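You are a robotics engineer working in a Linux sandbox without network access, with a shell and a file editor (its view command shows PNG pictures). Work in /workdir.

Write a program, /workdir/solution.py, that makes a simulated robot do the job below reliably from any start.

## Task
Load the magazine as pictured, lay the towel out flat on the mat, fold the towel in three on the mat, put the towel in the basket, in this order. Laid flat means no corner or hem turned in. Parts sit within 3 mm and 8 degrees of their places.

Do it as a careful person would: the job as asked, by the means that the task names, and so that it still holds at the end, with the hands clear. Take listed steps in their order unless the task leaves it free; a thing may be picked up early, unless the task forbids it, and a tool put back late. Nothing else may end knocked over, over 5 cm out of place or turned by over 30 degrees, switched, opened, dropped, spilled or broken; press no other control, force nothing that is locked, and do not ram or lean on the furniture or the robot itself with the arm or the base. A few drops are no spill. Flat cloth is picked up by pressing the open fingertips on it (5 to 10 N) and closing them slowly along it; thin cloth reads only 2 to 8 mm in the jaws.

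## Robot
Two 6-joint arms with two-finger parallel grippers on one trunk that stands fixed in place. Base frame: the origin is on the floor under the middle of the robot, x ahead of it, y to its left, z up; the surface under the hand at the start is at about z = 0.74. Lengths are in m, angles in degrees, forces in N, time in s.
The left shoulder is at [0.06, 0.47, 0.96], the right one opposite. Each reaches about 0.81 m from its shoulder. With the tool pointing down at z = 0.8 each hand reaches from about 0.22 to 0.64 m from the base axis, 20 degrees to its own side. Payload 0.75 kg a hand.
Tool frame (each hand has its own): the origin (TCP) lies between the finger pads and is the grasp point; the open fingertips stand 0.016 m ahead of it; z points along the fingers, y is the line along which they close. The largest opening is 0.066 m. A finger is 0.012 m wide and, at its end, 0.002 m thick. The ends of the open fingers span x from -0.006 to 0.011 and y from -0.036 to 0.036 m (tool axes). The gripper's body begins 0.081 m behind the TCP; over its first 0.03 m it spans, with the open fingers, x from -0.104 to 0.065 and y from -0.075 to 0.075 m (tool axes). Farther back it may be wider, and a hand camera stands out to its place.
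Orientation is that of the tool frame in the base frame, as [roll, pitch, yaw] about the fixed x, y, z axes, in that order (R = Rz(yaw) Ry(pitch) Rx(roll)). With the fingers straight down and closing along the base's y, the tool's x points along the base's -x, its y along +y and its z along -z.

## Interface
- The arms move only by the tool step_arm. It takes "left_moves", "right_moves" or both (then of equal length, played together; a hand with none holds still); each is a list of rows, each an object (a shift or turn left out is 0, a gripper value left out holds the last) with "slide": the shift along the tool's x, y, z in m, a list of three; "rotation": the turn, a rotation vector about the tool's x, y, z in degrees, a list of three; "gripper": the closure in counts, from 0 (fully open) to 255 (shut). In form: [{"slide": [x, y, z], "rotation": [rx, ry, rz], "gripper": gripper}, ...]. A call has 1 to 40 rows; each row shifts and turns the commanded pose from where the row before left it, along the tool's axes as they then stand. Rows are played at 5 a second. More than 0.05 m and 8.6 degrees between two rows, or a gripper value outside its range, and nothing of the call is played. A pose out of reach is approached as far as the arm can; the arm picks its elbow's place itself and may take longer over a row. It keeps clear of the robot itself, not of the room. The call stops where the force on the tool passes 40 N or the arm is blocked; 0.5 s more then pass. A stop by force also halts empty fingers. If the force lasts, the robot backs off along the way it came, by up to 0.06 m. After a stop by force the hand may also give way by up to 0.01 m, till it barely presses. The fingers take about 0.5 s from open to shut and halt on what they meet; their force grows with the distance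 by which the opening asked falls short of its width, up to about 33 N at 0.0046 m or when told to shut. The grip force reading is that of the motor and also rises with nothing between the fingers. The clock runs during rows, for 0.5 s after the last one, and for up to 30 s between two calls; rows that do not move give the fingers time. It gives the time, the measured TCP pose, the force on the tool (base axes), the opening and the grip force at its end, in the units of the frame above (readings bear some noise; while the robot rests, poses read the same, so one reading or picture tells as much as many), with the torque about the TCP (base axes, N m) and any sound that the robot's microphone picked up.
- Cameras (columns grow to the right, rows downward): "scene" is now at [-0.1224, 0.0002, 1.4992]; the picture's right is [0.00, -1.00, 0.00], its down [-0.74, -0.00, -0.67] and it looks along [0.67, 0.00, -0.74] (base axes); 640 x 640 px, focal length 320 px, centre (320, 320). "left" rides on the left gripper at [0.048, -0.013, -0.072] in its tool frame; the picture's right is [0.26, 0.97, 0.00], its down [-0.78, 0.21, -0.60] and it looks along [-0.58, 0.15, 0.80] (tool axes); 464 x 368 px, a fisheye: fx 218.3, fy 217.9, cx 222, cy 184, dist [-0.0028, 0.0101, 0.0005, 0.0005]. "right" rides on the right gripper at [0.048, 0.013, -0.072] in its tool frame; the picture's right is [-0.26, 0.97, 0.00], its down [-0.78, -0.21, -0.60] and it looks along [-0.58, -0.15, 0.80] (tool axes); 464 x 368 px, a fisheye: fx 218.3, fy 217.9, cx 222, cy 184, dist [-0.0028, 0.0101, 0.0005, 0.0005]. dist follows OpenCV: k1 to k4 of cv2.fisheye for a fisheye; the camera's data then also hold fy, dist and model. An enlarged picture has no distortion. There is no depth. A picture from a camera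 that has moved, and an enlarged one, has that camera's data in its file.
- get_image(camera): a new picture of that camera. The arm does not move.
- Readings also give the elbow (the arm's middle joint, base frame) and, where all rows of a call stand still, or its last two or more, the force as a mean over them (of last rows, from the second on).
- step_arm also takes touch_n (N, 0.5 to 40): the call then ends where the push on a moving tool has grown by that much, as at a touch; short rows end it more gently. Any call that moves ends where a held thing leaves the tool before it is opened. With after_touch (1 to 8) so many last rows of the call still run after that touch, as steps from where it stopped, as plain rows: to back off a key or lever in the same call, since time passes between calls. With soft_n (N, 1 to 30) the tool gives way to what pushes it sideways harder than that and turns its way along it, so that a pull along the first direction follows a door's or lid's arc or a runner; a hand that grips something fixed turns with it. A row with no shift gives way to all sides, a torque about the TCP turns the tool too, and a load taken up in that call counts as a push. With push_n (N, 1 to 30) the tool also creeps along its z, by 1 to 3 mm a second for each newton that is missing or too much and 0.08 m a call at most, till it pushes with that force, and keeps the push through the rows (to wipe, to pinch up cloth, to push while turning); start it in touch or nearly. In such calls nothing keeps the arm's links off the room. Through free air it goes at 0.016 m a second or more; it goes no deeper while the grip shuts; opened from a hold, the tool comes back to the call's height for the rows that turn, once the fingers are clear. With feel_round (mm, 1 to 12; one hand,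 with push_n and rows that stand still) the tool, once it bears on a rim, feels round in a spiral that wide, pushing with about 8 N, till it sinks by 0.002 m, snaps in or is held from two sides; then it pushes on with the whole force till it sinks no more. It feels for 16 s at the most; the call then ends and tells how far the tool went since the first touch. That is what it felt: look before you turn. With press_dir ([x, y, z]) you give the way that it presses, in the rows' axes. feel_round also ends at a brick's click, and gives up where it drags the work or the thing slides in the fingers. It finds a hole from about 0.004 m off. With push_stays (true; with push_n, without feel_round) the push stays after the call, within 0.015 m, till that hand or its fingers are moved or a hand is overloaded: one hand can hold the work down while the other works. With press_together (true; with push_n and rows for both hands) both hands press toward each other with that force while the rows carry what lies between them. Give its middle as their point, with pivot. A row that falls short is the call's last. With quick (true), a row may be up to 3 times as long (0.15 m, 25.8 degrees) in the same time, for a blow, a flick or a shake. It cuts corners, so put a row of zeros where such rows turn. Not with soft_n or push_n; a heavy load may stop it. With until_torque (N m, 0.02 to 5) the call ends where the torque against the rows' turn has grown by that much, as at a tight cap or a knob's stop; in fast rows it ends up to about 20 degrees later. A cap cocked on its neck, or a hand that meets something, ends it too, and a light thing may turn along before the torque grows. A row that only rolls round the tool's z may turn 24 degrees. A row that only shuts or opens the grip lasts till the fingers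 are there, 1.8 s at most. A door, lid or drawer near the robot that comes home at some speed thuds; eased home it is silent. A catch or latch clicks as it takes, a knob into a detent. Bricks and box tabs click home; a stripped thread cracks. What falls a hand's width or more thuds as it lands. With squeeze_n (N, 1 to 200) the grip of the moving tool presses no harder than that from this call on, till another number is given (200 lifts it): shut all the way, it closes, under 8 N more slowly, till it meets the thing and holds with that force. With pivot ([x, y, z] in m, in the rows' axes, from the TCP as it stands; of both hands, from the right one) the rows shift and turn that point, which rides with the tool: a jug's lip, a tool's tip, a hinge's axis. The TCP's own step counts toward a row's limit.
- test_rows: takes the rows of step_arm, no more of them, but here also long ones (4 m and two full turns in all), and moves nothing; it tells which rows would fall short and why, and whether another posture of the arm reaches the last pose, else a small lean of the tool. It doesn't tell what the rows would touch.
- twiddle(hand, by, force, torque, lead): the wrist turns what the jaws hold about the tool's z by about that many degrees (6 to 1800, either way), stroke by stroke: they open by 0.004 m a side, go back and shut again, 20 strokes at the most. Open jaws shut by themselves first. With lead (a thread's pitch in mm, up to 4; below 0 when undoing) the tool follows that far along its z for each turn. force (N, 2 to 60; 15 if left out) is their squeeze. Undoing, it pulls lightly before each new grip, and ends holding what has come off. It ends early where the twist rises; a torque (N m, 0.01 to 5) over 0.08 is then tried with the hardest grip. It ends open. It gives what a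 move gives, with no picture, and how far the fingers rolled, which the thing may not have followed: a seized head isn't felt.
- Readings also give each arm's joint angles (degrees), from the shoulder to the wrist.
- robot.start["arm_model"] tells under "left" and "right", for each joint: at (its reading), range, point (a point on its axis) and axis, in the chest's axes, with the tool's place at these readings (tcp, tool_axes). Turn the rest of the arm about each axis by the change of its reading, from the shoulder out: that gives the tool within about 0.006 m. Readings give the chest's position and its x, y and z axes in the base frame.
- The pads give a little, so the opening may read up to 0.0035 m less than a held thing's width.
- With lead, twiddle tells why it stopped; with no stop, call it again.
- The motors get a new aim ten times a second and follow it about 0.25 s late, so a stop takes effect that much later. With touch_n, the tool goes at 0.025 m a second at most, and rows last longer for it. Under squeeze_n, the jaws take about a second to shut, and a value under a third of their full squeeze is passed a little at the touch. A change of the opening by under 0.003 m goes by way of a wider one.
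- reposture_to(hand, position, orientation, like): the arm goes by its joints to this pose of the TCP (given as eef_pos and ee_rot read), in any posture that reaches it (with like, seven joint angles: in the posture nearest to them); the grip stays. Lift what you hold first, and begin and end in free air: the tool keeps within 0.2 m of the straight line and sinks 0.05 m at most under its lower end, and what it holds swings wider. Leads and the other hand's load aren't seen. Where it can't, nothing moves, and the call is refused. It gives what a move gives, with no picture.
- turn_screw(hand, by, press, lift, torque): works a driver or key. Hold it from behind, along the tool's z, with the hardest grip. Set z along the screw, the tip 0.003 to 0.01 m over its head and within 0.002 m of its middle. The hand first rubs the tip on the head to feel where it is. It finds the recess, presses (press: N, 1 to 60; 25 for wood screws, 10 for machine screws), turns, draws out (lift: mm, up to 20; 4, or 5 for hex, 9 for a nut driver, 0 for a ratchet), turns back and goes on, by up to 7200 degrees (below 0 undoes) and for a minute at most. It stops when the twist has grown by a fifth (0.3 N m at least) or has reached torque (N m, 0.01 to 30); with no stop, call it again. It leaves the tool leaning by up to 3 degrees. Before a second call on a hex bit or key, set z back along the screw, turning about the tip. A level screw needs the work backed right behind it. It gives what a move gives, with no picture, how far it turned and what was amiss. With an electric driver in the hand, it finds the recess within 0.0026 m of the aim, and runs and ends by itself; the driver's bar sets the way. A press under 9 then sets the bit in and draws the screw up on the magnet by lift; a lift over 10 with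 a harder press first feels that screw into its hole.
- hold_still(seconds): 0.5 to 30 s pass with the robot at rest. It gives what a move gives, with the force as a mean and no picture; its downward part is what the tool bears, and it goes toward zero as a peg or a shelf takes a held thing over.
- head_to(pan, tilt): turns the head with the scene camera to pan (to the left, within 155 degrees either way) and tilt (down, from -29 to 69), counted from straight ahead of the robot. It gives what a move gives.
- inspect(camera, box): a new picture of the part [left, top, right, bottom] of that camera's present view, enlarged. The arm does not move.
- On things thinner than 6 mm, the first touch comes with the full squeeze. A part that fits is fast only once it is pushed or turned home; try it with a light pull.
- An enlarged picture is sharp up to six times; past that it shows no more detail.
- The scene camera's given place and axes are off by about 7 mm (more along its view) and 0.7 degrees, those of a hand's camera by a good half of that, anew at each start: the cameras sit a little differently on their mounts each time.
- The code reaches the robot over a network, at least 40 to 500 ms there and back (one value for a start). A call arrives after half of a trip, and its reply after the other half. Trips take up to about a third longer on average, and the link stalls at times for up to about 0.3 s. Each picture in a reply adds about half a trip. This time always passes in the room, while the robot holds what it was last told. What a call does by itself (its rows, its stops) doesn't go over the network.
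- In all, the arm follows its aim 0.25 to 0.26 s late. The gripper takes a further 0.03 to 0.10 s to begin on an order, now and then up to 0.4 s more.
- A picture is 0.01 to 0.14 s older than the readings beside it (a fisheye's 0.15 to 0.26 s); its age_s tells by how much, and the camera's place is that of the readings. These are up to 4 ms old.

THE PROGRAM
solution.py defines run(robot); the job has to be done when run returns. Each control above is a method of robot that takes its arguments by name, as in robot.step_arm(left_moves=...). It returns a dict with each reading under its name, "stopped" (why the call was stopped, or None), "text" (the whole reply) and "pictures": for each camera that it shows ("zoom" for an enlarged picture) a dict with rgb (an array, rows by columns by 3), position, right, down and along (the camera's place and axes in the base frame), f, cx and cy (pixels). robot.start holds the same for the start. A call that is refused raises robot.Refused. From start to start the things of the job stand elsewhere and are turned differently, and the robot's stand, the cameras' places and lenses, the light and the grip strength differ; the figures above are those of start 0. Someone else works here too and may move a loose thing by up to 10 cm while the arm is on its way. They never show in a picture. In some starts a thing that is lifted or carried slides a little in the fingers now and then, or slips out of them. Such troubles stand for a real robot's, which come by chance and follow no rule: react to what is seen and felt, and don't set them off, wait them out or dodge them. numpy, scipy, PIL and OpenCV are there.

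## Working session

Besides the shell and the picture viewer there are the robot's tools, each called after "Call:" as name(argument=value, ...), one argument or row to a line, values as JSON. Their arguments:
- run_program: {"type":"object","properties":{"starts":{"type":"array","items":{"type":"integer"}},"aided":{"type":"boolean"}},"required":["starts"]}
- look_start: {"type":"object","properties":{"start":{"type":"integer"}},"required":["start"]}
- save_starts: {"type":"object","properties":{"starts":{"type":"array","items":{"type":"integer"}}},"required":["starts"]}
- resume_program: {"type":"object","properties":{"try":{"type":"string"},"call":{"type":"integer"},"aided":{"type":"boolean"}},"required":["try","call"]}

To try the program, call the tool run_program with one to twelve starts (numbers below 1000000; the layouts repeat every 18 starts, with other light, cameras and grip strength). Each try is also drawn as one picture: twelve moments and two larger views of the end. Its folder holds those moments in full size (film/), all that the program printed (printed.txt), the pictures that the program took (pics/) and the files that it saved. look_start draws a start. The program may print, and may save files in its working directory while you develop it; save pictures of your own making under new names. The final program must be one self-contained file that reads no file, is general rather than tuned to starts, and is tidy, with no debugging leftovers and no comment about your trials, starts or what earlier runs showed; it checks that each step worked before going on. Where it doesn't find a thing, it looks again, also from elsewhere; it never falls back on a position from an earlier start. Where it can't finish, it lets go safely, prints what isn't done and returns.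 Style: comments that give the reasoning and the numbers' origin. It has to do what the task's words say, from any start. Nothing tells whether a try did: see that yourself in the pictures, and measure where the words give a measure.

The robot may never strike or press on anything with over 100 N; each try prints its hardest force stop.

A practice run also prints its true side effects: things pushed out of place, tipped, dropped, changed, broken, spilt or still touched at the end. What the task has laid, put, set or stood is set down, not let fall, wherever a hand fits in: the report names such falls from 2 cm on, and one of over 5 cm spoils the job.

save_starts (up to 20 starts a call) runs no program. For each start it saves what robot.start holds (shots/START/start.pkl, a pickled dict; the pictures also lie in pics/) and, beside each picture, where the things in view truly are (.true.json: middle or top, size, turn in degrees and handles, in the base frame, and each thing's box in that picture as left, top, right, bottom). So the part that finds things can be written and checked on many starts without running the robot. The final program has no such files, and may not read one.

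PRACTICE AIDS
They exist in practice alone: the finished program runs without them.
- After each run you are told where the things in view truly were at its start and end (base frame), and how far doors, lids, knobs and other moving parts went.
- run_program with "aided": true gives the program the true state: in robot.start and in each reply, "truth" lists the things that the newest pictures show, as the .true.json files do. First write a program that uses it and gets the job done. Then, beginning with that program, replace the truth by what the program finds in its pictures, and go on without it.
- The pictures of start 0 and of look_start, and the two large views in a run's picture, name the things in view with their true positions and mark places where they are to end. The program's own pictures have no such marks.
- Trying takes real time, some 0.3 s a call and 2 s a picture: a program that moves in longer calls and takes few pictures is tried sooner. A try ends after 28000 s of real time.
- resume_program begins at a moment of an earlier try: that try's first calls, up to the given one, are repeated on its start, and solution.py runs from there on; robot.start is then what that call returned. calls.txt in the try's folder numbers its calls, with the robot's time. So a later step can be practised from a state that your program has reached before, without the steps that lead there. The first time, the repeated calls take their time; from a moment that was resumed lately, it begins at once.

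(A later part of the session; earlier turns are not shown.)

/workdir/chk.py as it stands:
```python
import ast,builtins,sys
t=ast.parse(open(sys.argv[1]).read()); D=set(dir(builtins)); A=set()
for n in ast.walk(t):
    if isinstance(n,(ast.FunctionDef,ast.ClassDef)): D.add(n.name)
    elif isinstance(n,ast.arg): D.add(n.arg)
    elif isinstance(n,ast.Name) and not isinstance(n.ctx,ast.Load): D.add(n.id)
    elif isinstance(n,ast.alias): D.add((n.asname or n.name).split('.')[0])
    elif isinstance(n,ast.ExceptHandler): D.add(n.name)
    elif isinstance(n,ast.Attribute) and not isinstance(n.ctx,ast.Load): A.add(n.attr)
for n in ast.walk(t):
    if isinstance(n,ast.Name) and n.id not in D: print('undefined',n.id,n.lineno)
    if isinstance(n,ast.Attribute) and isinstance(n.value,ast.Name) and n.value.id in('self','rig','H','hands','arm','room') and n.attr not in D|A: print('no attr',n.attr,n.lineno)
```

```bash
cd /workdir && ls src dev && wc -l src/* && cat build.sh && cat src/a_geometry.py src/b_arm.py
```

```text
dev:
base.py
e1.py
e10.py
e13.py
e14.py
e15.py
e16.py
e17.py
e18.py
e19.py
e2.py
e20.py
e21.py
e3.py
e4.py
e5.py
e6.py
e7.py
e8.py
e9.py
f_old.py
hooks.py
kin0.py
pk.py
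st.py
tr_mag.py
tr_tow.py
vis0.py

src:
a_geometry.py
b_arm.py
c_calibration.py
d_room.py
e_magazine.py
f_towel.py
g_hands.py
  197 src/a_geometry.py
  334 src/b_arm.py
  206 src/c_calibration.py
  305 src/d_room.py
  372 src/e_magazine.py
   93 src/f_towel.py
  205 src/g_hands.py
 1712 total
#!/bin/bash
# usage: build.sh experiment.py   (dev build)
cd /workdir; cat src/[a-y]_*.py > lib.py; cat lib.py dev/hooks.py "$@" > solution.py; python3 chk.py solution.py
import re

import cv2
import numpy as np
from scipy import ndimage
from scipy.optimize import least_squares
from scipy.spatial.distance import cdist
from scipy.spatial.transform import Rotation

# ----------------------------------------------------------------------------
# Geometry and cameras
# ----------------------------------------------------------------------------

TABLE_Z = 0.740                 # the task gives the working surface's height
MAT_Z = TABLE_Z + 0.004         # the mat is a 4 mm sheet ...
MAT_SIDE = 0.36                 # ... and square, which makes it the calibration target
UP = np.array([0.0, 0.0, 1.0])
DOWN = np.diag([-1.0, 1.0, -1.0])   # fingers straight down, closing along the base's y


class Trouble(Exception):
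    """A step could not be done or did not work."""


class OutOfReach(Trouble):
    """The arm has no posture for a pose."""


def norm(v, axis=-1):
    return np.linalg.norm(v, axis=axis)


def unit(v):
    v = np.asarray(v, float)
    return v / np.maximum(norm(v), 1e-12)[..., None]


def at_height(p, z):
    return np.array([p[0], p[1], z])


def heading(v):
    """Direction of a vector on the table, in degrees."""
    return np.degrees(np.arctan2(v[1], v[0]))


def direction(angle):
    return np.array([np.cos(np.radians(angle)), np.sin(np.radians(angle)), 0.0])


def wrap(angle, period=360):
    return (angle + period / 2) % period - period / 2


def turn(vector):
    """Rotation matrix of a rotation vector in radians."""
    return cv2.Rodrigues(np.asarray(vector, float))[0]


def turn_vector(R):
    return Rotation.from_matrix(R).as_rotvec()


def rot_y(a):
    c, s = np.cos(a), np.sin(a)
    return np.array([[c, 0, s], [0, 1, 0], [-s, 0, c]])


def rot_z(a):
    c, s = np.cos(a), np.sin(a)
    return np.array([[c, -s, 0], [s, c, 0], [0, 0, 1]])


def pointing(yaw, lean=0.0):
    """Tool axes with level jaws: the hand's camera looks towards `yaw`, and the
    fingers lean from straight down towards that side by `lean` (degrees)."""
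    return rot_z(np.radians(yaw)) @ rot_y(np.radians(-lean)) @ DOWN


def sample(image, pixels):
    """Bilinear samples of an image at any array of (column, row); 0 outside."""
    flat = pixels.reshape(-1, 2).astype(np.float32)
    count = len(flat)
    grid = np.vstack([flat, np.zeros((1024 - count % 1024, 2), np.float32)]).reshape(-1, 1024, 2)
    out = cv2.remap(image, grid, None, cv2.INTER_LINEAR)
    return out.reshape(-1, *image.shape[2:])[:count].reshape(*pixels.shape[:-1], *image.shape[2:])


def blur(image, sigma):
    return cv2.GaussianBlur(image.astype(np.float32), (0, 0), sigma)


def disc(radius):
    return cv2.getStructuringElement(cv2.MORPH_ELLIPSE, (2 * radius + 1, 2 * radius + 1))


def outlines(mask):
    found = cv2.findContours(mask.astype(np.uint8), cv2.RETR_EXTERNAL, cv2.CHAIN_APPROX_NONE)[0]
    return [c[:, 0] for c in sorted(found, key=cv2.contourArea, reverse=True)]


def robust(residuals):
    """Residuals whose squares sum to the Cauchy loss, so that outliers count little."""
    return np.sign(residuals) * np.sqrt(np.log1p(residuals ** 2))


class View:
    """A picture with its camera: place p, axes R (columns: right, down, along) and lens."""

    def __init__(self, picture):
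        self.rgb = np.asarray(picture["rgb"], np.uint8)
        self.p = np.array(picture["position"], float)
        u, _, vt = np.linalg.svd(np.array([picture[k] for k in ("right", "down", "along")], float).T)
        self.R = u @ vt
        self.f = np.array([picture["f"], picture.get("fy", picture["f"])], float)
        # The given centre counts from the picture's corner, arrays from the first pixel's middle.
        self.c = np.array([picture["cx"], picture["cy"]], float) - 0.5
        self.dist = picture["dist"] if picture.get("model") == "fisheye" else None

    def _stretch(self, angle):
        k, s = self.dist, angle * angle
        return 1 + s * (k[0] + s * (k[1] + s * (k[2] + s * k[3])))

    def project(self, points):
        q = (np.asarray(points, float) - self.p) @ self.R
        if self.dist is None:
            return self.c + self.f * q[..., :2] / np.maximum(q[..., 2:], 1e-4)
        r = np.maximum(norm(q[..., :2]), 1e-9)
        angle = np.arctan2(r, q[..., 2])
        return self.c + self.f * q[..., :2] * (angle * self._stretch(angle) / r)[..., None]

    def bearings(self, pixels):
        """Unit rays through pixels, in the camera's own axes."""
        m = (np.asarray(pixels, float) - self.c) / self.f
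        if self.dist is None:
            return unit(np.concatenate([m, np.ones_like(m[..., :1])], -1))
        r = np.maximum(norm(m), 1e-9)
        angle = r
        for _ in range(6):
            angle = r / self._stretch(angle)
        return np.concatenate([m * (np.sin(angle) / r)[..., None], np.cos(angle)[..., None]], -1)

    def rays(self, pixels):
        return self.bearings(pixels) @ self.R.T

    def on_plane(self, pixels, z):
        """Where the rays through pixels meet the level plane at height z."""
        d = self.rays(pixels)
        return self.p + d * ((z - self.p[2]) / d[..., 2])[..., None]

    def inside(self, pixels, margin=0):
        size = np.array(self.rgb.shape[1::-1])
        return np.all((pixels >= margin) & (pixels <= size - 1 - margin), axis=-1)


class Plan:
    """A square grid on a level plane, for redrawing a picture as seen from above."""

    def __init__(self, centre, half, cell):
        self.cell = cell
        self.size = int(round(2 * half / cell)) + 1
        self.origin = np.array([centre[0] - half, centre[1] - half])

    def points(self, cells, z):
        cells = np.asarray(cells, float)
        return np.concatenate([self.origin + cells * self.cell, np.full_like(cells[..., :1], z)], -1)

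    def cells(self, points):
        return (np.asarray(points, float)[..., :2] - self.origin) / self.cell

    def grid(self, z):
        return self.points(np.dstack(np.meshgrid(np.arange(self.size), np.arange(self.size))), z)

    def draw(self, view, z, image=None):
        pixels = view.project(self.grid(z)).astype(np.float32)
        return cv2.remap(view.rgb if image is None else image, pixels, None, cv2.INTER_LINEAR)


class Rectangle:
    """A level rectangle: its middle, the heading of its first side and both side lengths."""

    def __init__(self, centre, yaw, size):
        self.centre, self.yaw, self.size = np.array(centre, float), yaw, np.array(size, float)
        self.axes = np.array([direction(yaw), direction(yaw + 90)])

    def point(self, local):
        return self.centre + np.asarray(local, float) @ self.axes

    def local(self, points):
        return (np.asarray(points, float) - self.centre) @ self.axes.T

    def corners(self):
        return self.point(np.array([[1, 1], [1, -1], [-1, -1], [-1, 1]]) * self.size / 2)

    def outside(self, points):
        """How far points lie outside the rectangle; below 0 inside."""
        return np.max(np.abs(self.local(points)) - self.size / 2, axis=-1)


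# ----------------------------------------------------------------------------
# The arms
# ----------------------------------------------------------------------------

# All poses below are those of the point between the finger ends. In the tool's axes the
# ends stand 0.016 ahead of the TCP and span x from -0.006 to 0.011 (robot's data).
FINGER_END = np.array([0.0025, 0.0, 0.016])
CAMERA_MOUNT = np.array([0.0483, -0.0128, -0.0724])     # the left hand's; the right's is mirrored
MAX_OPENING = 0.066
ROW_TIME = 0.2


class Arm:
    """Kinematics of one arm, and the errors that lie between its readings and its true pose.

    Joint angles are in radians and signed alike for both arms, so that the tool's axes are
    Rz(a0) Ry(a1 + a2) Rz(a3) Ry(a4) Rz(a5).
    """

    def __init__(self, name, start):
        model = start["arm_model"][name]
        used = [0, 1, 3, 4, 5, 6]           # the model's third joint is a fixed dummy
        self.name, self.side = name, 1 if name == "left" else -1
        self.signs = np.array([-self.side, 1, 1, -self.side, 1, -self.side])
        self.limits = np.sort(np.radians(np.array(model["range"])[used]) * self.signs[:, None], axis=1)
        shoulder, elbow, wrist = (np.array(model["point"][j]) for j in (1, 3, 5))
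        self.shoulder = shoulder + start["chest position"]
        self.upper, self.fore = norm(elbow - shoulder), norm(wrist - elbow)
        self.hand = norm(np.array(model["tcp"]) - wrist)
        # The upper arm is cranked: it leans further than the shoulder's angle says.
        forward = direction(self.signs[0] * model["at"][0])
        self.crank = (np.arctan2((elbow - shoulder) @ forward, (elbow - shoulder)[2])
                      - np.radians(model["at"][1]))
        # Stay 12 degrees short of the stretched elbow, where small errors have no answer.
        self.limits[2, 0] = self.crank + np.radians(12)
        self.offsets = np.zeros(6)          # true minus read joint angles
        self.shift = np.zeros(3)            # the shoulder's error in the mat's frame
        self.mount = np.zeros(6)            # the camera's error on its mount (shift, turn)
        # The TCP's reading is about a millimetre off the place that is given for the camera
        # on its mount; it is brought into line with that.
        self.bias, self.camera = np.zeros(3), View(start["pictures"][name])
        self.read(start)
        self.bias = self.tcp[0] + self.tcp[1] @ (CAMERA_MOUNT * [1, self.side, 1]) - self.camera.p
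        self.read(start)
        # From here on this is the camera in the tool's axes.
        self.camera.p, self.camera.R = CAMERA_MOUNT * [1, self.side, 1] - FINGER_END, self.tcp[1].T @ self.camera.R
        self.command = self.chain(self.joints)[:2]      # the pose that the rows build on
        self.goal = self.joints + self.offsets          # the true joints last aimed for
        self.drift = np.zeros(6)            # the way each joint last moved, -1 to 1
        self.trim = np.zeros(6)             # what fine positioning has added to the command

    def read(self, reply):
        coarse = np.radians(np.delete(reply[self.name + "_joint angles"], 2)) * self.signs
        R = Rotation.from_euler("xyz", reply[self.name + "_ee_rot"], degrees=True).as_matrix()
        self.tcp = reply[self.name + "_eef_pos"] - self.bias, R
        # The pose is read more finely than the joints: one least-squares step carries that over.
        p, R_coarse, axes, points = self.chain(coarse)
        jacobian = np.vstack([np.cross(axes, p - points).T / 1e-4, axes.T / 1e-3, np.eye(6) / 1e-3])
        error = np.r_[(self.tcp[0] - p) / 1e-4, turn_vector(R @ R_coarse.T) / 1e-3, np.zeros(6)]
        self.joints = coarse + np.linalg.lstsq(jacobian, error, rcond=None)[0]
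        self.opening = reply[self.name + "_grip_width"]
        self.force = np.array(reply[self.name + "_contact_force"], float)

    def chain(self, a):
        """TCP, tool axes, and each joint's axis with a point on it."""
        waist = rot_z(a[0])
        fore = waist @ rot_y(a[1] + a[2])
        rolled = fore @ rot_z(a[3])
        R = rolled @ rot_y(a[4]) @ rot_z(a[5])
        elbow = self.shoulder + self.upper * (waist @ rot_y(a[1] + self.crank))[:, 2]
        wrist = elbow + self.fore * fore[:, 2]
        axes = np.array([UP, waist[:, 1], waist[:, 1], fore[:, 2], rolled[:, 1], R[:, 2]])
        points = np.array([self.shoulder, self.shoulder, elbow, wrist, wrist, wrist])
        return wrist + self.hand * R[:, 2], R, axes, points

    def pose_of(self, true_joints):
        p, R = self.chain(true_joints)[:2]
        return p + self.shift + R @ FINGER_END, R

    def pose(self):
        """Where the finger ends truly are."""
        return self.pose_of(self.joints + self.offsets)

    def aim(self):
        """Where the finger ends were last sent."""
        return self.pose_of(self.goal)

    def solve(self, p, R, near=None):
        """True joints for a pose. The wrist's posture is the one nearest to `near`;
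        without it, the one with the forearm rolled least."""
        reach = np.asarray(p, float) - R @ FINGER_END - self.hand * R[:, 2] - self.shift - self.shoulder
        cosine = (reach @ reach - self.upper ** 2 - self.fore ** 2) / (2 * self.upper * self.fore)
        if abs(cosine) >= 1:
            raise OutOfReach("the %s arm is too short" % self.name)
        bend = np.arccos(cosine)
        lean = (np.arctan2(norm(reach[:2]), reach[2])
                - np.arctan2(self.fore * np.sin(bend), self.upper + self.fore * cosine))
        waist = np.arctan2(reach[1], reach[0])
        W = (rot_z(waist) @ rot_y(lean + bend)).T @ R
        a = np.array([waist, lean - self.crank, bend + self.crank, np.arctan2(W[1, 2], W[0, 2]),
                      np.arccos(np.clip(W[2, 2], -1, 1)), np.arctan2(W[2, 1], -W[2, 0])])
        both = a, wrap(a * [1, 1, 1, 1, -1, 1] + [0, 0, 0, np.pi, 0, np.pi], 2 * np.pi)
        if near is None:
            a = min(both, key=lambda b: abs(b[3]))
        else:
            a = min((near + wrap(b - near, 2 * np.pi) for b in both), key=lambda b: norm(b - near))
        # A few degrees are kept free for the friction allowance; the shoulder sags towards its end.
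        margin = np.radians([4, 1, 0, 4, 4, 4])
        if np.any(a - self.offsets < self.limits[:, 0] + margin) or np.any(a - self.offsets > self.limits[:, 1] - margin):
            raise OutOfReach("a joint of the %s arm is at its end" % self.name)
        return a

    def reaches(self, p, R):
        try:
            self.solve(p, R)
        except OutOfReach:
            return False
        return True

    def leaned_out(self, p, R, most=50):
        """R with the fingers leaned away from the shoulder just enough to reach p, or None.
        1 cm of reach is kept in hand for corrections."""
        outward = unit(at_height(p - self.shoulder, 0))
        for lean in range(0, most + 1, 2):
            leaned = turn(np.radians(lean) * np.cross(outward, UP)) @ R
            if self.reaches(p + 0.01 * outward, leaned):
                return leaned
        return None

    def lag(self, a, drift):
        """Command minus resting angle for joints that have moved the way `drift` says.

        A joint sags under the weight beyond it (link masses estimated from the arm's size) and
        sticks within a band that grows with that load. The degrees below are a linear fit of
        the resting errors to that torque and the direction of approach.
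        """
        p, R, axes, points = self.chain(a)
        weights = [(0.8, (points[1] + points[2]) / 2), (0.7, (points[2] + points[3]) / 2), (0.9, p - 0.13 * R[:, 2])]
        load = np.array([sum(9.81 * mass * (axes[j] @ np.cross(points[j] - centre, UP))
                             for mass, centre in weights[min(max(j, 1), 3) - 1:]) for j in range(6)])
        middle = np.array([0, -0.09, -0.34, 0, 0.05, 0]) - [0, 0.183, 0, 2.0, 0.7, 0] * load
        band = np.array([0.15, 0.5, 0.37, 0.05, 0.17, 0.15]) + [0, 0.085, 0, 0, 0, 0] * np.abs(load)
        return np.radians(middle + drift * band)

    def command_for(self, true_joints, drift):
        """The TCP command that brings the arm to rest at these joints."""
        a = true_joints - self.offsets + self.lag(true_joints, drift) + self.trim
        a[2] = max(a[2], self.crank + np.radians(9))
        return self.chain(a)[:2]

    def place_camera(self, p, R, joints, errors=None):
        """A hand camera's true place and axes from those that were read at `joints`."""
        offsets, shift, mount = errors or (self.offsets, self.shift, self.mount)
        (p0, R0), (p1, R1) = self.chain(joints)[:2], self.chain(joints + offsets)[:2]
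        change = R1 @ R0.T
        return p1 + shift + change @ (p + R @ mount[:3] - p0), change @ R @ turn(mount[3:])


def rows_between(start, end, count, opening):
    """`count` equal rows that carry the commanded pose from `start` to `end`."""
    (p0, R), (p1, R1) = start, end
    spin = turn_vector(R.T @ R1) / count
    grip = {} if opening is None else {"gripper": int(np.clip(round(255 * (1 - opening / MAX_OPENING)), 0, 255))}
    rows = []
    for _ in range(count):
        # Rounded, so that a row which is meant to stand still does.
        rows.append({"slide": (R.T @ (p1 - p0) / count).round(7).tolist(), "rotation": np.degrees(spin).round(5).tolist(), **grip})
        R = R @ turn(spin)
    return rows


class Rig:
    """The robot, moved and seen in true coordinates."""

    def __init__(self, robot):
        self.robot = robot
        self.left, self.right = Arm("left", robot.start), Arm("right", robot.start)
        self.arms = (self.left, self.right)
        self.scene = None                   # the latest whole picture of the head's camera
        self.head_fix = np.zeros(3), np.eye(3)
        self.reply = robot.start

    def take(self, reply):
        self.reply = reply
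        for arm in self.arms:
            arm.read(reply)
        return reply

    # --- motion ---

    def anchor(self, arm):
        """Make the commanded pose known again, by sending the arm to where it is."""
        joints, arm.trim = arm.joints + arm.offsets, np.zeros(6)
        p, R = arm.command_for(joints, np.zeros(6))
        self.take(self.robot.reposture_to(
            hand=arm.name, position=p.tolist(),
            orientation=Rotation.from_matrix(R).as_euler("xyz", degrees=True).tolist(),
            like=np.insert(np.degrees(arm.joints * arm.signs), 2, 0).tolist()))
        arm.command, arm.goal, arm.drift = (p, R), joints, np.zeros(6)

    def leg(self, arm, start, end, count, swing):
        """True joints along one leg: a straight line, or with `swing` even turns of the joints."""
        shares = np.arange(1, count + 1) / count
        if swing:
            return [start + share * (arm.solve(*end) - start) for share in shares]
        p0, R0 = arm.pose_of(start)
        spin = turn_vector(R0.T @ end[1])
        path = [start]
        for share in shares:
            path.append(arm.solve(p0 + share * (end[0] - p0), R0 @ turn(share * spin), path[-1]))
        return path[1:]

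    def move(self, paths, speed=0.2, swing=False, opening=None, rows=0, rest=0, persist=False):
        """Take arms through their waypoints (p, R) in step; returns why it stopped, or None.

        `opening` is set at the start, or evenly along the way if each leg is to last at least
        `rows`. `rest` rows stand still at the end.
        """
        tracks = {arm: [arm.goal] for arm in paths}
        for index in range(len(next(iter(paths.values())))):
            ends = {arm: (np.asarray(path[index][0], float), path[index][1]) for arm, path in paths.items()}
            count = max(rows, 1)
            for arm, end in ends.items():
                start = tracks[arm][-1]
                sweep = np.abs(self.leg(arm, start, end, 1 if swing else 6, swing)[-1] - start).max()
                # 7 degrees a row keep every joint within its speed.
                count = max(count, norm(end[0] - arm.pose_of(start)[0]) / (speed * ROW_TIME), np.degrees(sweep) / 7)
            for arm, end in ends.items():
                tracks[arm] += self.leg(arm, tracks[arm][-1], end, int(np.ceil(count)), swing)
        for arm, track in tracks.items():
            if np.abs(track[-1] - track[0]).max() > np.radians(8):
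                arm.trim = np.zeros(6)      # it holds only near the place where it was found
        last = len(track) - 1

        def opened(arm, k):
            if opening is None or k > (last if rows else 1):
                return None
            return arm.opening + (opening - arm.opening) * k / last if rows else opening

        return self.play([{arm: (track[min(k, last)], opened(arm, k)) for arm, track in tracks.items()}
                          for k in range(1, last + rest + 1)], persist)

    def go(self, arm, p, R=None, **options):
        return self.move({arm: [(p, arm.aim()[1] if R is None else R)]}, **options)

    def grip(self, arm, opening, rest):
        return self.play([{arm: (arm.goal, opening)}] + [{arm: (arm.goal, None)}] * rest)

    def play(self, steps, persist=False):
        """Turn steps {arm: (true joints, opening)} into rows, with an allowance for each joint's
        friction, and play them. The robot stops whenever something slips from between the
        fingers; with `persist`, as for cloth, the rest is played all the same."""
        arms, lines = list(steps[0]), []
        now = {arm: (arm.command, arm.goal, arm.drift) for arm in arms}
        for index, step in enumerate(steps):
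            following, parts = {}, 1
            for arm, (joints, _) in step.items():
                command, goal, drift = now[arm]
                # A joint counts as having turned round after a quarter of a degree.
                drift = np.clip(drift + np.degrees(joints - goal) / 0.125, -1, 1)
                target = arm.command_for(joints, drift)
                following[arm] = target, joints, drift
                parts = max(parts, norm(target[0] - command[0]) / 0.049,
                            np.degrees(norm(turn_vector(command[1].T @ target[1]))) / 8.4)
            rows = [rows_between(now[arm][0], following[arm][0], int(np.ceil(parts)), step[arm][1]) for arm in arms]
            lines += [(index, following, line) for line in zip(*rows)]
            now = following
        size = int(np.ceil(len(lines) / np.ceil(len(lines) / 40)))
        for first in range(0, len(lines), size):
            call = lines[first:first + size]
            reply = self.take(self.robot.step_arm(**{arm.name + "_moves": [line[2][k] for line in call] for k, arm in enumerate(arms)}))
            reason = reply["stopped"] or next((text for key, text in reply.items() if "short" in key), None)
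            slip = re.search(r"row (\d+).*left the tool", reason or "")
            if persist and slip:
                index, reached, _ = call[min(int(slip[1]), len(call)) - 1]
                for arm in arms:
                    arm.command, (_, arm.goal, arm.drift) = arm.tcp, reached[arm]
                return self.play(steps[index + 1:] or steps[-1:], persist)
            if reason:
                for arm in arms:
                    self.anchor(arm)
                return reason
        for arm in arms:
            arm.command, arm.goal, arm.drift = now[arm]
        return None

    def correct(self, arm):
        """Add what each joint still lacks to its command; good while they go on the same way."""
        arm.trim += np.clip(arm.goal - arm.offsets - arm.joints, -0.01, 0.01)

    # --- pictures ---

    def _correct(self, view, arm):
        if arm is None:
            view.p, view.R = view.p + self.head_fix[0], self.head_fix[1] @ view.R
        else:
            view.raw = view.p, view.R, arm.joints
            view.p, view.R = arm.place_camera(*view.raw)
        return view

    def look(self, arm=None):
        """A whole picture from a hand's camera, or without an arm from the head's."""
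        name = arm.name if arm else "scene"
        view = self._correct(View(self.robot.get_image(camera=name)["pictures"][name]), arm)
        if arm is None:
            self.scene = view
        return view

    def enlarge(self, box, arm=None):
        reply = self.robot.inspect(camera=arm.name if arm else "scene", box=[int(round(b)) for b in box])
        return self._correct(View(reply["pictures"]["zoom"]), arm)

    def look_at(self, points):
        """The head's enlarged picture of the smallest square that shows all these points."""
        pixels = self.scene.project(points)
        low, high = pixels.min(0), pixels.max(0)
        width = self.scene.rgb.shape[1]
        half = min((high - low).max() / 2, width / 2)
        centre = np.clip((low + high) / 2, half, width - half)
        return self.enlarge([*(centre - half), *(centre + half)])

    def look_over(self, centre, half):
        """The head's enlarged picture of a level square."""
        return self.look_at(Rectangle(centre, 0, [2 * half, 2 * half]).corners())

    def close_up(self, arm, point, radius):
        """A hand's enlarged picture of the space around a point."""
        p, R = arm.pose()
        point = R.T @ (point - p)
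        half = min(arm.camera.f[0] * radius / norm(point - arm.camera.p), 150)
        centre = np.clip(arm.camera.project(point), half, np.array(arm.camera.rgb.shape[1::-1]) - half)
        return self.enlarge([*(centre - half), *(centre + half)], arm)
```

```bash
cd /workdir && cat src/f_towel.py src/g_hands.py
```

```text
# ----------------------------------------------------------------------------
# Seeing the towel
# ----------------------------------------------------------------------------

TOWEL_SIDE = 0.296              # measured on the mat, laid flat
CLOTH_Z = MAT_Z + 0.002


def redness(rgb):
    r, g, b = np.moveaxis(blur(rgb, 0.7), -1, 0)
    return (r - np.maximum(g, b)) / (r + 25)


class Corner:
    """A point of the towel's outline: its angle, and the two legs with their straight lengths."""

    def __init__(self, outline, index):
        self.point, self.legs, self.lengths = outline[index], [], []
        ahead = np.roll(outline, -index, 0)
        middles = []
        for side in (ahead[:330], ahead[::-1][:330]):
            # A line through the 25 mm next to the tip, extended as far as it stays within 2.5 mm.
            length = 29
            for _ in range(3):
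                middle = side[4:length].mean(0)
                leg = np.linalg.svd(side[4:length] - middle, full_matrices=False)[2][0]
                leg *= np.sign(leg @ (side[length - 1] - side[0]))
                off = np.abs(np.cross(leg, side[4:] - middle)[:, 2]) > 0.0025
                straight = 4 + (off.argmax() if off.any() else len(off))
                length = max(straight, 29)
            middles.append(middle)
            self.legs.append(leg)
            self.lengths.append(straight * 0.001)
        self.angle = np.degrees(np.arccos(np.clip(self.legs[0] @ self.legs[1], -1, 1)))
        self.inward = unit(self.legs[0] + self.legs[1])

    def led_by(self, way):
        """This corner, with the leg first that runs more nearly along `way`."""
        if self.legs[0] @ way < self.legs[1] @ way:
            self.legs, self.lengths = self.legs[::-1], self.lengths[::-1]
        return self

    def is_square(self, leg=0.03):
        return abs(self.angle - 90) < 14 and min(self.lengths) >= leg


class Cloth:
    """The towel's outline on the table, as one picture shows it: a point every millimetre."""

    def __init__(self, view, centre, half, cell=0.001):
        self.plan = plan = Plan(centre, half, cell)
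        self.top = plan.draw(view, CLOTH_Z)
        red = cv2.morphologyEx((plan.draw(view, CLOTH_Z, redness(view.rgb)) > 0.2).astype(np.uint8), cv2.MORPH_OPEN, disc(1))
        found = outlines(red)
        self.area = cv2.contourArea(found[0]) * plan.cell ** 2 if found else 0
        if self.area < 0.0004:
            raise Trouble("the towel is not in sight")
        self.mask = cv2.fillPoly(np.zeros_like(red), found[:1], 1)
        self.centre = plan.points(np.argwhere(self.mask).mean(0)[::-1], CLOTH_Z)
        points = plan.points(ndimage.gaussian_filter1d(found[0].astype(float), 1.2, axis=0, mode="wrap"), CLOTH_Z)
        way = np.r_[0, np.cumsum(norm(np.diff(points, axis=0)))]
        self.outline = np.array([np.interp(np.arange(0, way[-1], 0.001), way, c) for c in points.T]).T
        # Corners are the sharpest outward bends, judged over 12 mm to either side.
        before, after = (unit(np.roll(self.outline, k, 0) - self.outline) for k in (12, -12))
        bend = np.sum(before * after, 1) - 2 * (self.depth(self.outline + 0.006 * unit(before + after)) < 0)
        peaks = (bend > np.cos(np.radians(140))) & (bend == ndimage.maximum_filter1d(bend, 25, mode="wrap"))
        seen = view.inside(view.project(self.outline), 6) & (np.abs(self.outline - centre)[:, :2].max(1) < half - 0.005)
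        self.corners = [Corner(self.outline, k) for k in np.flatnonzero(peaks & seen)]

    def depth(self, points):
        """How far points lie inside the outline; below 0 outside."""
        signed = ndimage.distance_transform_edt(self.mask) - ndimage.distance_transform_edt(1 - self.mask)
        return sample((signed * self.plan.cell).astype(np.float32), self.plan.cells(points))

    def unevenness(self, point, radius):
        """The spread of brightness on the cloth round a point. Flat cloth is evenly lit."""
        inner = cv2.erode(self.mask, disc(4)) > 0
        near = inner & (norm(self.plan.grid(CLOTH_Z) - at_height(point, CLOTH_Z)) < radius)
        return np.log(blur(self.top[..., 0], 1.5)[near] + 10).std() if near.sum() > 20 else 1.0

    def box(self):
        """The smallest rectangle round the outline. Its first axis is the one that points ahead."""
        centre, size, yaw = cv2.minAreaRect((self.outline[:, :2] * 1000).astype(np.float32))
        turns = int(round(yaw / 90))
        return Rectangle([centre[0] / 1000, centre[1] / 1000, MAT_Z], yaw - 90 * turns, np.roll(size, turns) / 1000)

    def farthest(self, measure):
        """The corner at the outline's greatest value of a measure."""
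        index = int(np.argmax(measure(self.outline)))
        near = [corner for corner in self.corners if norm(corner.point - self.outline[index]) < 0.012]
        return near[0] if near else Corner(self.outline, index)


# ----------------------------------------------------------------------------
# Handling cloth
# ----------------------------------------------------------------------------

PINCH = 0.044                   # the opening that a pinch starts from; narrower ones raise no pleat
MARGIN = 0.008                  # from a finger end's middle to the hem: half its width and 2 mm
CLOTH_THICKNESS = 0.0035        # where fingers come to rest on it
SHOULDER_STIFFNESS = 300        # N m per rad, from the force readings against the depth of a command


def hand_points(p, R):
    return p + np.vstack([HAND_BODY, finger_points(0.03)[::3]]) @ R.T


class Grip:
    """A pinch: where, with what axes and opening, and the level direction from the finger that
    stays in place to the one that gathers the cloth."""

    def __init__(self, p, R, opening, inward):
        self.p, self.R, self.opening = p, R, opening
        self.outward = unit(at_height(R[:, 1], 0)) * -np.sign(R[:, 1] @ inward)


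class Hands:
    """Pinching, carrying, laying and wiping cloth."""

    def __init__(self, rig, room):
        self.rig, self.room, self.mat = rig, room, room.mat
        self.left, self.right = rig.arms
        self.grips = {}

    def other(self, arm):
        return self.right if arm is self.left else self.left

    def move(self, paths, **options):
        reason = self.rig.move(paths, persist=True, **options)
        if reason:
            raise Trouble("a move was cut short (%s)" % reason)

    def over(self, p, R, gap=0.0, opening=0.0):
        """The pose at which the lowest corner of the finger ends is `gap` over a layer of cloth at p."""
        ground = MAT_Z if self.mat.outside(p) < 0 else TABLE_Z
        lowest = 0.006 * abs(R[2, 0]) + (opening / 2 + 0.002) * abs(R[2, 1])
        return at_height(p, ground + CLOTH_THICKNESS + lowest + gap), R

    def pressing(self, arm, p, R, force, opening=0.0):
        """The soft arm presses by being sent below what it rests on."""
        return self.over(p, R, -force * norm((p - arm.shoulder)[:2]) ** 2 / SHOULDER_STIFFNESS, opening)

    def see(self):
        """The towel as the head sees it, with the empty hands away: first found, then enlarged."""
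        for arm in self.rig.arms:
            if arm not in self.grips:
                withdraw(self.rig, self.room, arm)
        rough = Cloth(self.rig.look(), self.mat.centre * [1, 0, 1] + [0, -0.1, 0], 0.65, 0.003)
        low, high = rough.outline.min(0), rough.outline.max(0)
        centre, half = (low + high) / 2, (high - low).max() / 2 + 0.03
        return Cloth(self.rig.look_over(centre, half), centre, half + 0.02)

    def stance(self, arm, points, yaw, slack, opening=0.0, lean=12, beside=None):
        """Tool axes with level jaws for working on the table along these points, as near to `yaw`
        and `lean` as reach and room allow; None if there are none. The yaw may differ by `slack`
        degrees and by half a turn. `beside` is the other hand's pose."""
        options = [(abs(tilt - lean) + 0.5 * abs(off) + flip / 9, yaw + off + flip, tilt)
                   for tilt in range(-12, 53, 4) for off in range(-slack, slack + 1, 15) for flip in (0, 180)]
        beside = hand_points(*(beside or self.other(arm).aim()))
        for _, turned, tilt in sorted(options):
            R = pointing(turned, tilt)
            poses = [self.over(p, R) for p in points]
            poses = [(poses[0][0] + 0.05 * UP, R)] + poses + [(poses[-1][0] + 0.03 * UP, R)]
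            # A nearly straight wrist turns wildly; 1 cm of reach is kept for corrections.
            if (all(arm.reaches(p + 0.01 * unit(p - arm.shoulder), R) and arm.reaches(p, R)
                    and abs(arm.solve(p, R)[4]) > np.radians(10) for p, _ in poses)
                    and all(cdist(hand_points(*pose), beside).min() > 0.03 for pose in poses[1:-1])
                    and self.room.passable(arm, arm.solve(*poses[0]), poses, opening, margin=0.003)):
                return R
        return None

    def holds(self, arm):
        """Thin cloth reads 2 to 8 mm in the jaws, and empty jaws 0."""
        return arm.opening > 0.0008

    def hover(self, arm, p, R, opening):
        travel(self.rig, self.room, arm, self.over(p, R)[0] + 0.05 * UP, R, opening, TABLE_Z + 0.11)

    def pinch(self, grips, force=7):
        """From over the cloth: press the finger ends on it, close them along it in 2 s, and lift
        2 cm. The inner finger stays where it is, so that the rest of the towel is not pulled."""
        opening = max(grip.opening for grip in grips.values())
        self.move({arm: [self.over(grip.p, grip.R, 0.012)] for arm, grip in grips.items()}, speed=0.08, opening=opening)
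        self.move({arm: [self.pressing(arm, grip.p, grip.R, force)] for arm, grip in grips.items()}, speed=0.03, rest=1)
        shut = {arm: (arm.aim()[0] - opening / 2 * grip.outward, grip.R) for arm, grip in grips.items()}
        self.move({arm: [shut[arm]] for arm in grips}, opening=0.0, rows=10, rest=2)
        self.move({arm: [(p + 0.03 * UP, R)] for arm, (p, R) in shut.items()}, speed=0.06, rest=1)
        self.grips.update({arm: grip for arm, grip in grips.items() if self.holds(arm)})
        return all(arm in self.grips for arm in grips)

    def grip_at(self, arm, corner, opening, along=0.0, beside=None):
        """A pinch that closes along a corner's first leg, if it can be; `along` from the tip."""
        across = unit(corner.legs[1] - (corner.legs[1] @ corner.legs[0]) * corner.legs[0])

        def place(R):
            insets = [abs(leg @ R[:, 1]) * opening / 2 + MARGIN for leg in (corner.legs[0], across)]
            if along or abs(corner.angle - 90) < 25:
                return corner.point + max(insets[0], along) * corner.legs[0] + insets[1] * (across if along else corner.legs[1])
            return corner.point + (MARGIN + opening / 2) * corner.inward

        # With this yaw the hand faces ahead once the leg is stretched towards the other hand.
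        yaw = heading(corner.legs[0]) + 90 * arm.side
        p = place(pointing(yaw))
        R = self.stance(arm, [p, p + opening / 2 * corner.inward], yaw, 90, opening, 0, beside)
        return R is not None and Grip(place(R), R, opening, corner.inward)

    def take(self, arm, corner, along=0.0):
        """Pinch a corner, as the hand's own camera sees it. Each new attempt takes more cloth."""
        for opening in (PINCH, PINCH + 0.01, PINCH + 0.02):
            grip = self.grip_at(arm, corner, opening, along)
            if not grip:
                return False
            self.hover(arm, grip.p, grip.R, MAX_OPENING)
            seen = Cloth(self.rig.close_up(arm, grip.p, 0.085), grip.p, 0.075)
            near = [c for c in seen.corners if norm(c.point - corner.point) < 0.03 and c.inward @ corner.inward > 0.7]
            if near:
                better = min(near, key=lambda c: norm(c.point - corner.point))
                grip.p = grip.p + better.point - corner.point
                corner.point = better.point
            if seen.depth(grip.p) < 0:
                return False
            if self.pinch({arm: grip}):
                return True
        return False

    def rise(self, arms):
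        """Go 4 cm up, leaning further where the reach ends."""
        self.move({arm: [self.reaching(arm, arm.aim()[0] + 0.04 * UP, arm.aim()[1])] for arm in arms}, speed=0.08)

    def let_go(self, *arms):
        """Set the held cloth down, open the fingers and rise."""
        self.move({arm: [self.over(*arm.aim(), 0.004, 0.03)] for arm in arms}, speed=0.06)
        self.move({arm: [arm.aim()] for arm in arms}, opening=0.03, rest=2)
        for arm in arms:
            del self.grips[arm]
        self.rise(arms)

    def reaching(self, arm, p, R):
        """A pose at p with axes R, leaned away from the shoulder as far as it takes to get there."""
        R = arm.leaned_out(p, R, int(100 - np.degrees(np.arccos(np.clip(-R[2, 2], -1, 1)))))
        if R is None:
            raise OutOfReach("the %s arm cannot hold the towel there" % arm.name)
        return p, R

    def fingertips(self, paths):
        """Bring both hands, shut, over the first points of their ways along the cloth.
        Returns their axes, or None if they cannot stand there."""
        axes, beside = {}, None
        for arm in sorted(paths, key=lambda arm: -norm(paths[arm][-1] - arm.shoulder)):
            points = paths[arm]
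            axes[arm] = self.stance(arm, points, heading(points[0] - arm.shoulder), 90, lean=16, beside=beside or parked(self.other(arm)))
            if axes[arm] is None:
                return None
            beside = self.over(points[0], axes[arm])
        # The hand that moves away from the other's place goes first.
        for arm in sorted(paths, key=lambda arm: norm(arm.aim()[0] - paths[self.other(arm)][0])):
            self.hover(arm, paths[arm][0], axes[arm], 0.0)
        self.move({arm: [self.over(paths[arm][0], axes[arm], 0.012)] for arm in paths}, speed=0.1)
        return axes

    def tug(self, paths):
        """Put a fingertip of each hand on the cloth with 3 N and slide both from start to end.
        Cloth that is pulled too hard keeps wrinkles, so this ends once the hands fall behind."""
        axes = self.fingertips(paths)
        if axes is None:
            return False
        longest = max(norm(end - start) for start, end in paths.values())
        for share in np.linspace(0, 1, int(np.ceil(longest / 0.006)) + 1):
            self.move({arm: [self.pressing(arm, start + share * (end - start), axes[arm], 3)] for arm, (start, end) in paths.items()},
                      speed=0.03, rest=1)
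            behind = sum((arm.aim()[0] - arm.pose()[0]) @ unit(end - start) for arm, (start, end) in paths.items())
            log('   tug',round(share,2),mm(behind),[mm(arm.pose()[0]-arm.aim()[0]) for arm in paths])
            if share == 0:
                first = behind
            elif behind - first > 0.012:
                break
        self.rise(paths)
        return True

    def brush(self, arm, start, end, anchor):
        """Skim the cloth with shut fingers 3 mm over it, so that they meet only what stands up,
        while the other hand holds it down at `anchor`."""
        other = self.other(arm)
        axes = self.fingertips({arm: (start, end), other: (anchor,)})
        if axes is None:
            return False
        held = self.pressing(other, anchor, axes[other], 5)
        self.move({other: [held, held], arm: [self.over(p, axes[arm], 0.001) for p in (start, end)]}, speed=0.04, rest=1)
        self.rise(axes)
        return True


def slope(span, drop):
    """(distance to go, height) along a run that lays hanging cloth down. The hand must go
    sideways faster than it sinks, or the cloth piles up under it; the last 3 cm pull it taut."""
    return [(0.03 + (span - 0.03) * share, drop * share) for share in (1, 0.75, 0.5, 0.25, 0)] + [(0, 0)]
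```

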